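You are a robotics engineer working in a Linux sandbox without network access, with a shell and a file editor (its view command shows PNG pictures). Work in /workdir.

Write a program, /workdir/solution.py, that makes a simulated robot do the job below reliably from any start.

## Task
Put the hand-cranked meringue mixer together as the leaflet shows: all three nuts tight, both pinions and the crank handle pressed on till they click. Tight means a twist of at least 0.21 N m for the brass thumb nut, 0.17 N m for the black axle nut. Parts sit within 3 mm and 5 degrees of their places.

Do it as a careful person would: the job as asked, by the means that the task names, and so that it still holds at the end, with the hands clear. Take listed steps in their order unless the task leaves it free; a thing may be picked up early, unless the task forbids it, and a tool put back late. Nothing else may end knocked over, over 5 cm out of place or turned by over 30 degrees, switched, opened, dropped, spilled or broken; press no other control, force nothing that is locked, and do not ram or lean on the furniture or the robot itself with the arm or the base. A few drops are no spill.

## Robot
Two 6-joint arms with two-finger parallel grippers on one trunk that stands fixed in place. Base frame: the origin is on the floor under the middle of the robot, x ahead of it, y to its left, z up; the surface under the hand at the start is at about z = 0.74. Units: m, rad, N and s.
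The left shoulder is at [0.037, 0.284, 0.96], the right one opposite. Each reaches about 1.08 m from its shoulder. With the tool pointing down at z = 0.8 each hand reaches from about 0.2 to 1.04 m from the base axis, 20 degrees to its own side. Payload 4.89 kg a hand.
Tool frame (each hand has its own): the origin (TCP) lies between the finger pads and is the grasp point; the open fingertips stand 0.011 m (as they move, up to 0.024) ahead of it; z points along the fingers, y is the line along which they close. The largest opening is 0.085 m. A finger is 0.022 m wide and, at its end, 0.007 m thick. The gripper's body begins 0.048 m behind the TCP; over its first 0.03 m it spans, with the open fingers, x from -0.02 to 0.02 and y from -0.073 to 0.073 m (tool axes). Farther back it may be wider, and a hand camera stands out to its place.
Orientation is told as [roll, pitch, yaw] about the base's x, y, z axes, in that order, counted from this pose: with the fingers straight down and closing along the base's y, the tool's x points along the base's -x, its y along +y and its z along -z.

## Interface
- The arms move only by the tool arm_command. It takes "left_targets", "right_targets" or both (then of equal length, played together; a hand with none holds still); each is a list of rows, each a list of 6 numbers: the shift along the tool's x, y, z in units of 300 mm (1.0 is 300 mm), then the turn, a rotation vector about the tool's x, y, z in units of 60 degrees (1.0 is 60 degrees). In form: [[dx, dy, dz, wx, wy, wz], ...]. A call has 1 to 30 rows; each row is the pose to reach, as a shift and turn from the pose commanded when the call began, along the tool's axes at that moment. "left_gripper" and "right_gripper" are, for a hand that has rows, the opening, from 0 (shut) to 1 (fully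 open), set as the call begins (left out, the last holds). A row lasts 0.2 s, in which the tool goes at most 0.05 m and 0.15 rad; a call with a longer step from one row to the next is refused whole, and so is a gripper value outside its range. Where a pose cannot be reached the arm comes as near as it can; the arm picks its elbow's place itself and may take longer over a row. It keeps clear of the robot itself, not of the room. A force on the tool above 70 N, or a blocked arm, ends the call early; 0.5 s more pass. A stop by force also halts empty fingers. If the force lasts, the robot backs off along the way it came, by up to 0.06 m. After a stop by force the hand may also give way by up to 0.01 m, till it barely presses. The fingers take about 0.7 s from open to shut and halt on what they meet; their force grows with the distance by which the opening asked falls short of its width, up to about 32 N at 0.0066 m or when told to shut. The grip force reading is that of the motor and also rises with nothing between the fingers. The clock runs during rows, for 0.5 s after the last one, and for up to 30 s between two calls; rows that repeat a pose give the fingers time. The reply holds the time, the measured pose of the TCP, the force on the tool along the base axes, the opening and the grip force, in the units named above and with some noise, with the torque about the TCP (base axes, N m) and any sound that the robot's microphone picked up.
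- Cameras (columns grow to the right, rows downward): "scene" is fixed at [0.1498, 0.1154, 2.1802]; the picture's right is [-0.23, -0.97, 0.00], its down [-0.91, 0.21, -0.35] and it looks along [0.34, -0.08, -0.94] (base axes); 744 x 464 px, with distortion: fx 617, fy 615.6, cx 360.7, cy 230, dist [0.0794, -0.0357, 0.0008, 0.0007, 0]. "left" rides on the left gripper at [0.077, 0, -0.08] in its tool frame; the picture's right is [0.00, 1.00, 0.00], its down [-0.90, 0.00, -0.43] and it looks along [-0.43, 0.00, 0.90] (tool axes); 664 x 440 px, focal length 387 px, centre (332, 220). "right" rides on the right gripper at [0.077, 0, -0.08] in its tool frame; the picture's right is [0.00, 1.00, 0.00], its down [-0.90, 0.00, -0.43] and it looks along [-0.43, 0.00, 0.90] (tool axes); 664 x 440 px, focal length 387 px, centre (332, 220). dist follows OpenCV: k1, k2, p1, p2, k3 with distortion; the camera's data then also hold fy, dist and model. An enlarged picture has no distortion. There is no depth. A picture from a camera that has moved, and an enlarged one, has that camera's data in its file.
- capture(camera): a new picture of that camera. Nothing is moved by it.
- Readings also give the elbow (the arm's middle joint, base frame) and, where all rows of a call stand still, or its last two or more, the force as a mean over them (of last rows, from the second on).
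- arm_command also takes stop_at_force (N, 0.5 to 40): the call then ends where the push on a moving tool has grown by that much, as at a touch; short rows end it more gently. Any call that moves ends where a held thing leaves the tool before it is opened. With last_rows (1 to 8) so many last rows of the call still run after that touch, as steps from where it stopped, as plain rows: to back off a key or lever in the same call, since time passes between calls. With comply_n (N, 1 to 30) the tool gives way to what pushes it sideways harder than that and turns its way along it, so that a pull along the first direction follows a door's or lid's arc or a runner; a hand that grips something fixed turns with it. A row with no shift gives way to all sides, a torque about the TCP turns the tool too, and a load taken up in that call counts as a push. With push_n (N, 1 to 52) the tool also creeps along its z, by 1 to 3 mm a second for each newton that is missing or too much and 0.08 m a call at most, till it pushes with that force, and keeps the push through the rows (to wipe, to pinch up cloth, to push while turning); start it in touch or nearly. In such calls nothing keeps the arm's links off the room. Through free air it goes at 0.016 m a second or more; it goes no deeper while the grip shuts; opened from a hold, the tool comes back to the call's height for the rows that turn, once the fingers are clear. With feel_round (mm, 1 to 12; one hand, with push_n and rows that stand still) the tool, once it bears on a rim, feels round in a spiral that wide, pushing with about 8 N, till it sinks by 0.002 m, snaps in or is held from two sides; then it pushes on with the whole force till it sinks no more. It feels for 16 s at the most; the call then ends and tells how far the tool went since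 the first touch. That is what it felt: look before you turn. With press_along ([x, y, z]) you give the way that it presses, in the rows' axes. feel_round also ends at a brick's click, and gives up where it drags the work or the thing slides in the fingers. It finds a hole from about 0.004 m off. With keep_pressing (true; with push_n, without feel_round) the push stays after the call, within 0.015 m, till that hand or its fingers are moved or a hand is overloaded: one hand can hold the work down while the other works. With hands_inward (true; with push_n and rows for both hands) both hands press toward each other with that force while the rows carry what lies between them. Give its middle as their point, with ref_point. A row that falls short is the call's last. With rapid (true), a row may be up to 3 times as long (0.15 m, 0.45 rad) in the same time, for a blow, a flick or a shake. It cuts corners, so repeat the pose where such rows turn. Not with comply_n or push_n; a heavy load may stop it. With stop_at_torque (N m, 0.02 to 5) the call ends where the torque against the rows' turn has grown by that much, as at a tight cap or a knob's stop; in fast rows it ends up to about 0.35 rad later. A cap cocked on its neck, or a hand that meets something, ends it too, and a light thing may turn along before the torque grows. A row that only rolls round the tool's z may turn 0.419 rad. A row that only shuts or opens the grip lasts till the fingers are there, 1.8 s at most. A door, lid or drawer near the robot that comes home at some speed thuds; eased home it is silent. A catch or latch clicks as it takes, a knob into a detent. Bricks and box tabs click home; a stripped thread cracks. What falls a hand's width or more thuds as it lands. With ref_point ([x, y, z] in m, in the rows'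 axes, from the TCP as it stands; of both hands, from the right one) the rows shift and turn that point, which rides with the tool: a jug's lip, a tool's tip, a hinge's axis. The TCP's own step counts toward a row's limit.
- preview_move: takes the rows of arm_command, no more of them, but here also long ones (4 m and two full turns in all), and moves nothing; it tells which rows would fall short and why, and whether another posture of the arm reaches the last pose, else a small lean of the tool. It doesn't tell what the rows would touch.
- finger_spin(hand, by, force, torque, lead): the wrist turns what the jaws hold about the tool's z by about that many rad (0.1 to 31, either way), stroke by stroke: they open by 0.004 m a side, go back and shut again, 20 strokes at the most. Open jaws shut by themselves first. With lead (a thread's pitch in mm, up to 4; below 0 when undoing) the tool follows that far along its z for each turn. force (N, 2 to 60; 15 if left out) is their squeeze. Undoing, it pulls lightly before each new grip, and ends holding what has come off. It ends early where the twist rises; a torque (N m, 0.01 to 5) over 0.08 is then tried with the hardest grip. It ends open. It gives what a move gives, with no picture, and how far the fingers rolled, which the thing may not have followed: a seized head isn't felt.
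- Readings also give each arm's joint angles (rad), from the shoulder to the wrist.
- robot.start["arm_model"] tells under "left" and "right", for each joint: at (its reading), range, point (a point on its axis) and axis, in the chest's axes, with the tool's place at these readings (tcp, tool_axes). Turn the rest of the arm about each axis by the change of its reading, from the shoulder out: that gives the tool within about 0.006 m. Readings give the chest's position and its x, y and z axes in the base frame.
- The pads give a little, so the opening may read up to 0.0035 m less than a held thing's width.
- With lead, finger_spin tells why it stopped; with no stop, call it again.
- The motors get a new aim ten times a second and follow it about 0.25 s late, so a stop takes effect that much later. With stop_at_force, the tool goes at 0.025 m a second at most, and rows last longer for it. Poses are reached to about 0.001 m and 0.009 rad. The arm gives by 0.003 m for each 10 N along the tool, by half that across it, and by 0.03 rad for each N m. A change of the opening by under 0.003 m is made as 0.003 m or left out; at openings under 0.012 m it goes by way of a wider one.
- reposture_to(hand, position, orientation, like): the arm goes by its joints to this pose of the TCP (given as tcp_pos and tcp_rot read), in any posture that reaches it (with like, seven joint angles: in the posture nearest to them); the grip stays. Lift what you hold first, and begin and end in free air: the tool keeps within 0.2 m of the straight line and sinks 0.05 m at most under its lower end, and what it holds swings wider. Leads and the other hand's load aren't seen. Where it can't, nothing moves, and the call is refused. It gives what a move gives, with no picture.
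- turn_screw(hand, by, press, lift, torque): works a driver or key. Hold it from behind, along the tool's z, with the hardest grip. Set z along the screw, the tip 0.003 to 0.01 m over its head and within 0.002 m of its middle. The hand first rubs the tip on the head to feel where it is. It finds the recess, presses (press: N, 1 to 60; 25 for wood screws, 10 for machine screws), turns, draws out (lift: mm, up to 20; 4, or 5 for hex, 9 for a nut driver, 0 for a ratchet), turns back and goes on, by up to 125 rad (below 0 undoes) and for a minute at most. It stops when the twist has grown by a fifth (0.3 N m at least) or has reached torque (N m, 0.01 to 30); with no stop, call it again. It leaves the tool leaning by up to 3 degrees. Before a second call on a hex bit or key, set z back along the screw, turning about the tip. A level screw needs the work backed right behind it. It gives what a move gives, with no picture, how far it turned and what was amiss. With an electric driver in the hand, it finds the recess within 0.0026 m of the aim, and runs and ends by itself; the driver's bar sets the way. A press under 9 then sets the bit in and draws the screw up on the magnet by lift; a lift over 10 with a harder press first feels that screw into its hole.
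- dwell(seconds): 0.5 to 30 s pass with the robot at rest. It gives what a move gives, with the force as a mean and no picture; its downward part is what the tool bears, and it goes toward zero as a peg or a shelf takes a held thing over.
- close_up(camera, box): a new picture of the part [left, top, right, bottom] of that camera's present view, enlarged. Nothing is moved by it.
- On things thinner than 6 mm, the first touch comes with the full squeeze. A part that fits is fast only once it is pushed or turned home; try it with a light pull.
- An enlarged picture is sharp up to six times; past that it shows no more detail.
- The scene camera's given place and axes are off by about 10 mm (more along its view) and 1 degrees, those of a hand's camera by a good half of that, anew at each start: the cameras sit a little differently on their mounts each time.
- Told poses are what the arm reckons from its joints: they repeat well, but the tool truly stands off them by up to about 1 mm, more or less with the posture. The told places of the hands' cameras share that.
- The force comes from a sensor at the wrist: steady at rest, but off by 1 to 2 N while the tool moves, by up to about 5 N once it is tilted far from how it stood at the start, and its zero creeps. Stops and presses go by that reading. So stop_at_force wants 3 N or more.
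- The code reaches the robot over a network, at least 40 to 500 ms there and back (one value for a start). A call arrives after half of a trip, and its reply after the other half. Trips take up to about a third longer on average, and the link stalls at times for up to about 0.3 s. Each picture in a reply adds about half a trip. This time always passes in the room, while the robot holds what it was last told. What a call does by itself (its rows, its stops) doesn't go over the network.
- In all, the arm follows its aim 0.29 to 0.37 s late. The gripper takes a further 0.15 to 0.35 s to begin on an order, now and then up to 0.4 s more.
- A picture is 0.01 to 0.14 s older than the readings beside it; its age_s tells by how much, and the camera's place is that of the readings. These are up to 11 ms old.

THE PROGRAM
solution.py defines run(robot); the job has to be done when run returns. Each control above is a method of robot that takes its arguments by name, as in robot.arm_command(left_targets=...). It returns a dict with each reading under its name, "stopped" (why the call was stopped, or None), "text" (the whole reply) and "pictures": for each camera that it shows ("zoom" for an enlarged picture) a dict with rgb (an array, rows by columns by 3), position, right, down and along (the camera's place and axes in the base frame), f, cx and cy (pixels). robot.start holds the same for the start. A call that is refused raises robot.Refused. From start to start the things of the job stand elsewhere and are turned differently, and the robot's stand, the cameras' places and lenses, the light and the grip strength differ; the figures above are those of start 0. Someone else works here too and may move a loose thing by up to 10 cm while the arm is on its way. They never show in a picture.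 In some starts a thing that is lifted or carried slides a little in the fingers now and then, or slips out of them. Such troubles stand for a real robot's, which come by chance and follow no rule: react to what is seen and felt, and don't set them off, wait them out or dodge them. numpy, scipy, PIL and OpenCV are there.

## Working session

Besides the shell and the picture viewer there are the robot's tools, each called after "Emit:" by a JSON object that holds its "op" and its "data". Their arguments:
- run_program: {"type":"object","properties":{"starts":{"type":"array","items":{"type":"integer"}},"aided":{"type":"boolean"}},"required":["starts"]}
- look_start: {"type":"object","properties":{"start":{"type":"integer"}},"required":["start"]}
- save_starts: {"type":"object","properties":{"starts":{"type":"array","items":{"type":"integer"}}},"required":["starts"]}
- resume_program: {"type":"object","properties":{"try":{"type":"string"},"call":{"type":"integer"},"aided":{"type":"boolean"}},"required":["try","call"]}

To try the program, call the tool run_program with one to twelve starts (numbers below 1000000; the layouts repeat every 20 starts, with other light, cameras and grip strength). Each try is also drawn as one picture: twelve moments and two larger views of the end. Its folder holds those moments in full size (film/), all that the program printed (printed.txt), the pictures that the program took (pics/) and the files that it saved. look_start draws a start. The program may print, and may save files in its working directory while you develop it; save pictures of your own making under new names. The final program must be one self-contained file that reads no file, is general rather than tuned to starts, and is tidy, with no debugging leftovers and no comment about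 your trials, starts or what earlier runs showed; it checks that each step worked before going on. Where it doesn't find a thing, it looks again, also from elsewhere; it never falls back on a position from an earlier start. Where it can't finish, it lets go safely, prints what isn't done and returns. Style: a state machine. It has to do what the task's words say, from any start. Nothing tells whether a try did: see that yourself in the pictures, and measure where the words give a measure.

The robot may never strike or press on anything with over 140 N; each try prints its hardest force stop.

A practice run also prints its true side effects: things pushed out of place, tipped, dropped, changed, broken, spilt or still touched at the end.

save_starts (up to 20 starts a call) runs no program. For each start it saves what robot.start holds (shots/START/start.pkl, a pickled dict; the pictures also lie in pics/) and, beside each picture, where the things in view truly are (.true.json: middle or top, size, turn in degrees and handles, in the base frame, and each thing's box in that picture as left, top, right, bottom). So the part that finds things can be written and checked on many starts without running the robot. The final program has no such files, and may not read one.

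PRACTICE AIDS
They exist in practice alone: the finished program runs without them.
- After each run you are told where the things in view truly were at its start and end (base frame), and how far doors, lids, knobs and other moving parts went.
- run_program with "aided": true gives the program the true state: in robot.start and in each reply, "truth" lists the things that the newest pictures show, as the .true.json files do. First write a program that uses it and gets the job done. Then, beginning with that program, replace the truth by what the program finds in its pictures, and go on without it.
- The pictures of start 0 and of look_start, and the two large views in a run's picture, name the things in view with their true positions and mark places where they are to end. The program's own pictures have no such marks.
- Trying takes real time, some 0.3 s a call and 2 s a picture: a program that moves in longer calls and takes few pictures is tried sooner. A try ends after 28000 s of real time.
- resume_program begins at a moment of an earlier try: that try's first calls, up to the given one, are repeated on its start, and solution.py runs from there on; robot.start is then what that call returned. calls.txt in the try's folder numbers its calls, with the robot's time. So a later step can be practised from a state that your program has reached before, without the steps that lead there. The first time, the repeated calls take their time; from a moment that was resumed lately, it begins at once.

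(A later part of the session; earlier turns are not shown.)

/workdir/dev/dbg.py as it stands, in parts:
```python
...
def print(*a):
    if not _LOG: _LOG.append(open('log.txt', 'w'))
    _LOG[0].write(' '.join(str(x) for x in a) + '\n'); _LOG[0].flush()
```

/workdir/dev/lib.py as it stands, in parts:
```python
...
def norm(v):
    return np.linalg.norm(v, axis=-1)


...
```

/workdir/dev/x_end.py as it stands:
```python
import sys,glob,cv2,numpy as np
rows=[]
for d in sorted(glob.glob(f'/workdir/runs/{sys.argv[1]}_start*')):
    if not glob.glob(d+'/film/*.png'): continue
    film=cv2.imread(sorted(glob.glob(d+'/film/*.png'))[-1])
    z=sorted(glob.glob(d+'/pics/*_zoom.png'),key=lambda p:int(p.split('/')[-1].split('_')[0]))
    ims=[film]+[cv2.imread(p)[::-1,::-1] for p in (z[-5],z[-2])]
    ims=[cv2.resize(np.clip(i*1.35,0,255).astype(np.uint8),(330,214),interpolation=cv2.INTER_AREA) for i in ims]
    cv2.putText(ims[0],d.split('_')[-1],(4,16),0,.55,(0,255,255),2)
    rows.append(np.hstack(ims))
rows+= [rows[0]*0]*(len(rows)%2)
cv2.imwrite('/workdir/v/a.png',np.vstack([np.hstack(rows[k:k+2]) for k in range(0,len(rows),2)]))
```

```bash
cd /workdir; cd dev; python3 x_nuts.py 032; cp ../v/a.png ../v/b.png; python3 x_end.py 032
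python3 - <<'E'
import numpy as np
# true end places (mm) as told after runs 031 and 032: stand(x,y,turn), ring, bowl, bridge, 2 beaters, 2 pinions, 2 thumb nuts, gear(x,y,turn), cap nut, handle
T={93:((659,-60,-94),(659,-60),(659,-59),(674,-61),(661,-35),(657,-83),(661,-35),(657,-83),(653,-145),(665,26),(704,-63,-92),(704,-63),(735,-64)),
95:((607,-63,-92),(607,-63),(608,-63),(623,-63),(608,-38),(606,-87),(606,-86),(608,-38),(610,23),(603,-149),(653,-64,-91),(653,-64),(684,-65)),
97:((558,94,-89),(558,95),(557,95),(574,94),(557,117),(558,71),(558,71),(557,117),(556,180),(559,8),(603,95,-87),(604,95),(634,96)),
99:((611,28,-92),(611,28),(611,29),(627,26),(612,50),(611,4),(611,4),(612,50),(614,114),(607,-58),(657,25,-91),(657,25),(688,25)),
102:((655,-120,-90),(656,-120),(654,-120),(671,-120),(655,-144),(655,-97),(655,-97),(655,-144),(655,-206),(655,-34),(701,-120,-89),(701,-120),(732,-120)),
110:((555,-120,-90),(555,-120),(554,-120),(570,-120),(555,-144),(554,-96),(554,-96),(555,-144),(555,-34),(555,-206),(600,-120,-89),(600,-120),(631,-120)),
98:((605,-20,-90),(605,-20),(605,-21),(621,-20),(605,-45),(606,4),(605,-45),(606,4),(605,-106),(605,66),(651,-20,-87),(651,-20),(682,-18)),
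100:((611,22,-87),(612,21),(613,21),(627,23),(613,-2),(610,46),(613,-2),(610,46),(607,107),(616,-64),(657,24,-85),(657,24),(688,27)),
101:((616,-68,-88),(616,-68),(617,-69),(633,-68),(617,-92),(617,-44),(617,-44),(617,-92),(614,18),(619,-154),(663,-66,-86),(663,-67),(694,-64)),
103:((565,-21,-91),(565,-22),(565,-22),(582,-21),(566,3),(565,-45),(565,-45),(566,3),(564,-107),(567,65),(611,-22,-90),(612,-22),(642,-22)),
104:((557,-15,-89),(557,-15),(557,-14),(574,-15),(557,-38),(557,10),(557,10),(557,-38),(559,-101),(556,71),(603,-14,-79),(604,-14),(634,-8)),
105:((632,-14,-86),(633,-14),(632,-14),(649,-13),(634,-37),(631,11),(634,-37),(631,11),(627,72),(638,-100),(678,-11,-86),(679,-11),(709,-9)),
116:((605,30,-90),(605,31),(605,31),(621,30),(605,5),(605,54),(605,54),(605,5),(605,-56),(605,116),(651,30,-88),(651,30),(682,30))}
names='ring bowl bridge beater beater pinion pinion thumb thumb gear cap handle'.split()
want=[(0,0),(0,0),(16,0),(0,24),(0,24),(0,24),(0,24),(0,86),(0,86),(45.9,0),(45.9,0)]
for s,t in T.items():
    a=np.radians(t[0][2]+90); R=np.array([[np.cos(a),np.sin(a)],[-np.sin(a),np.cos(a)]])
    L=[R@(np.array(p[:2])-t[0][:2]) for p in t[1:]]
    e=[np.hypot(l[0]-w[0],abs(l[1])-w[1]) for l,w in zip(L,want)]
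    g=np.radians(t[10][2]+90); e.append(np.linalg.norm(np.array(t[12])-t[10][:2]-31*np.array([np.cos(g),np.sin(g)])))
    print(s,'worst %.1f mm'%max(e),names[int(np.argmax(e))],'gear turn vs stand',t[10][2]-t[0][2])
E
```

```text
93 worst 1.1 mm beater gear turn vs stand 2
95 worst 1.0 mm beater gear turn vs stand 1
97 worst 1.4 mm bowl gear turn vs stand 2
99 worst 2.0 mm beater gear turn vs stand 1
102 worst 1.0 mm ring gear turn vs stand 1
110 worst 1.0 mm bowl gear turn vs stand 1
98 worst 1.0 mm bowl gear turn vs stand 3
100 worst 2.2 mm bowl gear turn vs stand 2
101 worst 1.8 mm beater gear turn vs stand 2
103 worst 1.1 mm cap gear turn vs stand 1
104 worst 1.1 mm cap gear turn vs stand 10
105 worst 1.3 mm beater gear turn vs stand 0
116 worst 1.1 mm handle gear turn vs stand 2
```

View /workdir/v/a.png

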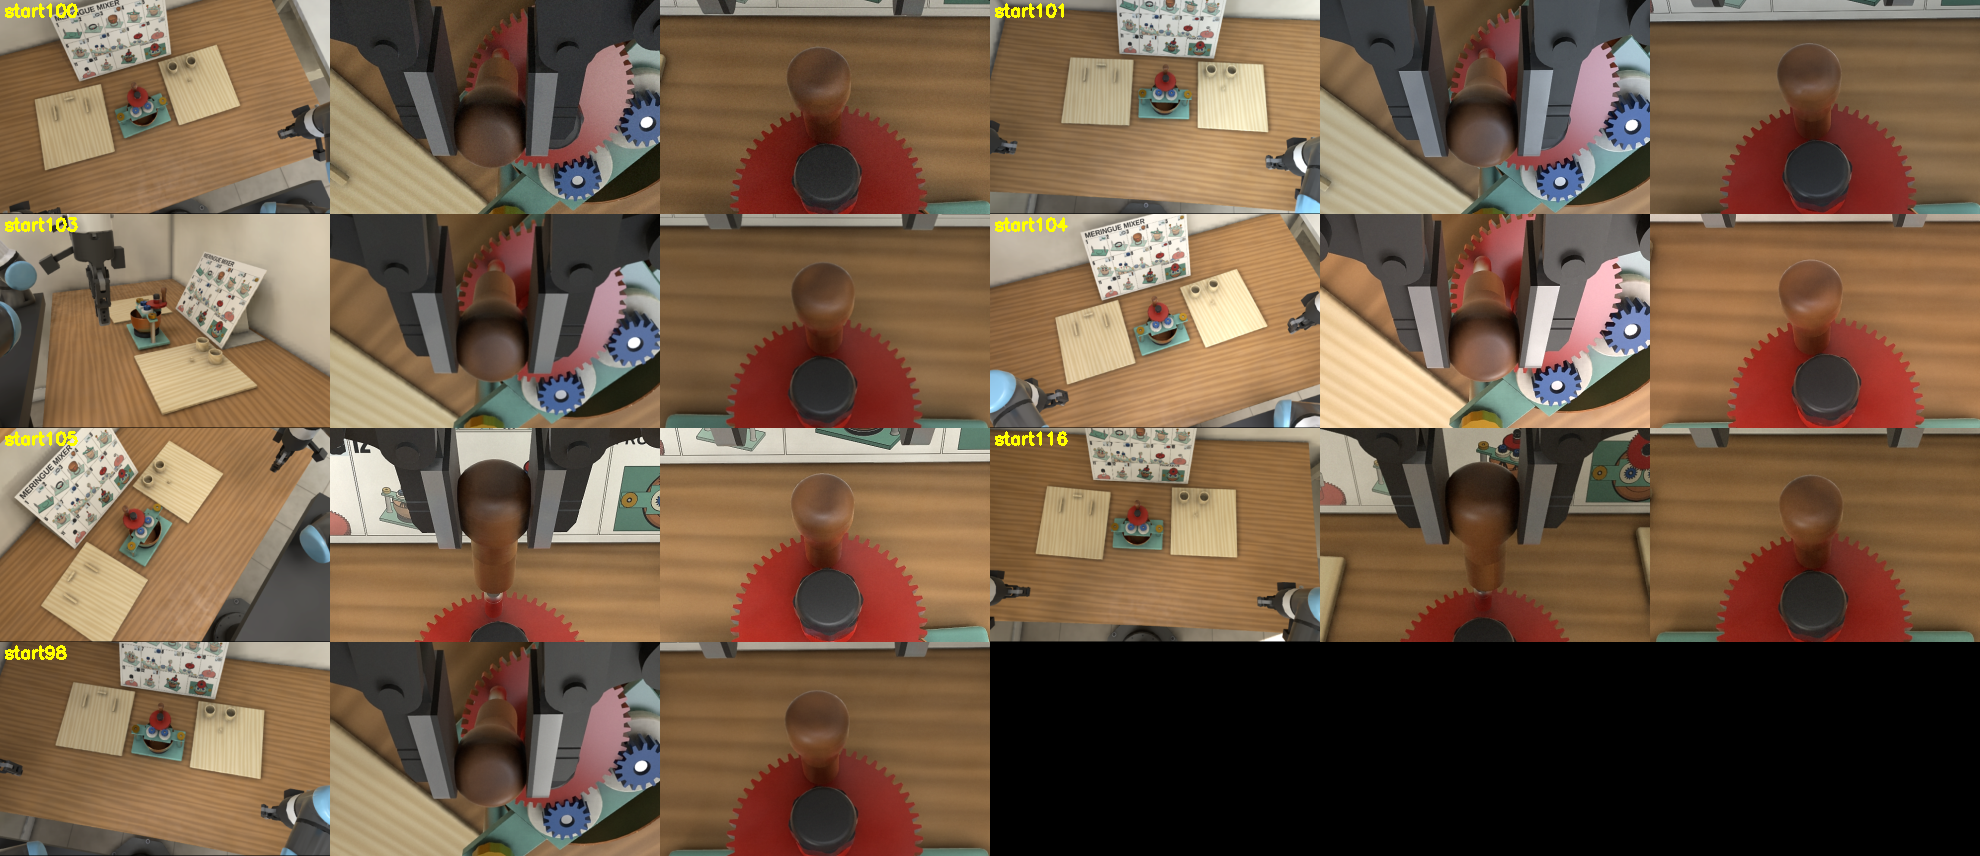

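View /workdir/v/b.png

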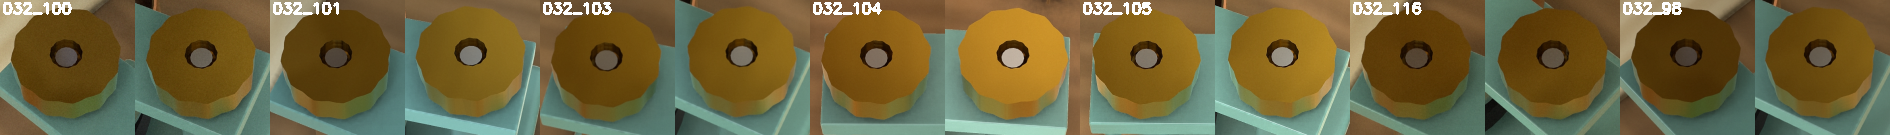

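```bash
cd /workdir; md5sum solution.py final/solution_031.py runs/03[12]_start*/solution.py | cut -c1-32 | sort | uniq -c; grep -nE 'open\(|pickle|truth|imwrite|imread|np\.load|/workdir|TODO|debug|start [0-9]|run 0' solution.py; grep -nE '^(import|from) ' solution.py; grep -n 'print(' solution.py; sed -n 1,14p solution.py; cat runs/03[12]_start*/printed.txt | sort | uniq -c | sort -rn
```

```text
     16 2b83ec0e38d4ce2d5c7545f81dbdbdef
2:import itertools
3:from contextlib import suppress
4:from dataclasses import dataclass
5:from enum import Enum, auto
7:import cv2
8:import numpy as np
9:from scipy import ndimage, sparse
10:from scipy.optimize import least_squares
11:from scipy.sparse.csgraph import dijkstra
12:from scipy.spatial.transform import Rotation, Slerp
898:def footprint(points):
918:        scores = np.array([cv2.filter2D(picture, -1, footprint((shape.paint - shape.heart) @ R.T),
1764:                print(f"Setback: {trouble}.")
2218:        print("Not done: " + ", ".join(step.kind for step in STEPS[self.done:]) + ".")
2234:            print("The mixer is assembled.")
"""Assembles the hand-cranked meringue mixer in the order of its leaflet."""
import itertools
from contextlib import suppress
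from dataclasses import dataclass
from enum import Enum, auto

import cv2
import numpy as np
from scipy import ndimage, sparse
from scipy.optimize import least_squares
from scipy.sparse.csgraph import dijkstra
from scipy.spatial.transform import Rotation, Slerp

MM = 0.001
     13 The mixer is assembled.
      2 Setback: the cap nut is not where it was.
      2 Setback: the cap nut has moved.
      2 Setback: the bridge slipped out of the fingers.
      2 Setback: the bowl is not where it was.
      2 Setback: the bowl has moved.
      1 Setback: the washer slipped out of the fingers.
      1 Setback: the thumb nut slipped out of the fingers.
      1 Setback: the pinion slipped out of the fingers.
      1 Setback: the pinion is not where it was.
      1 Setback: the gear slipped out of the fingers.
      1 Setback: the fingers did not shut on the pinion as they should.
      1 Setback: no clear way for the right hand to [0.612 0.005 0.911].
```

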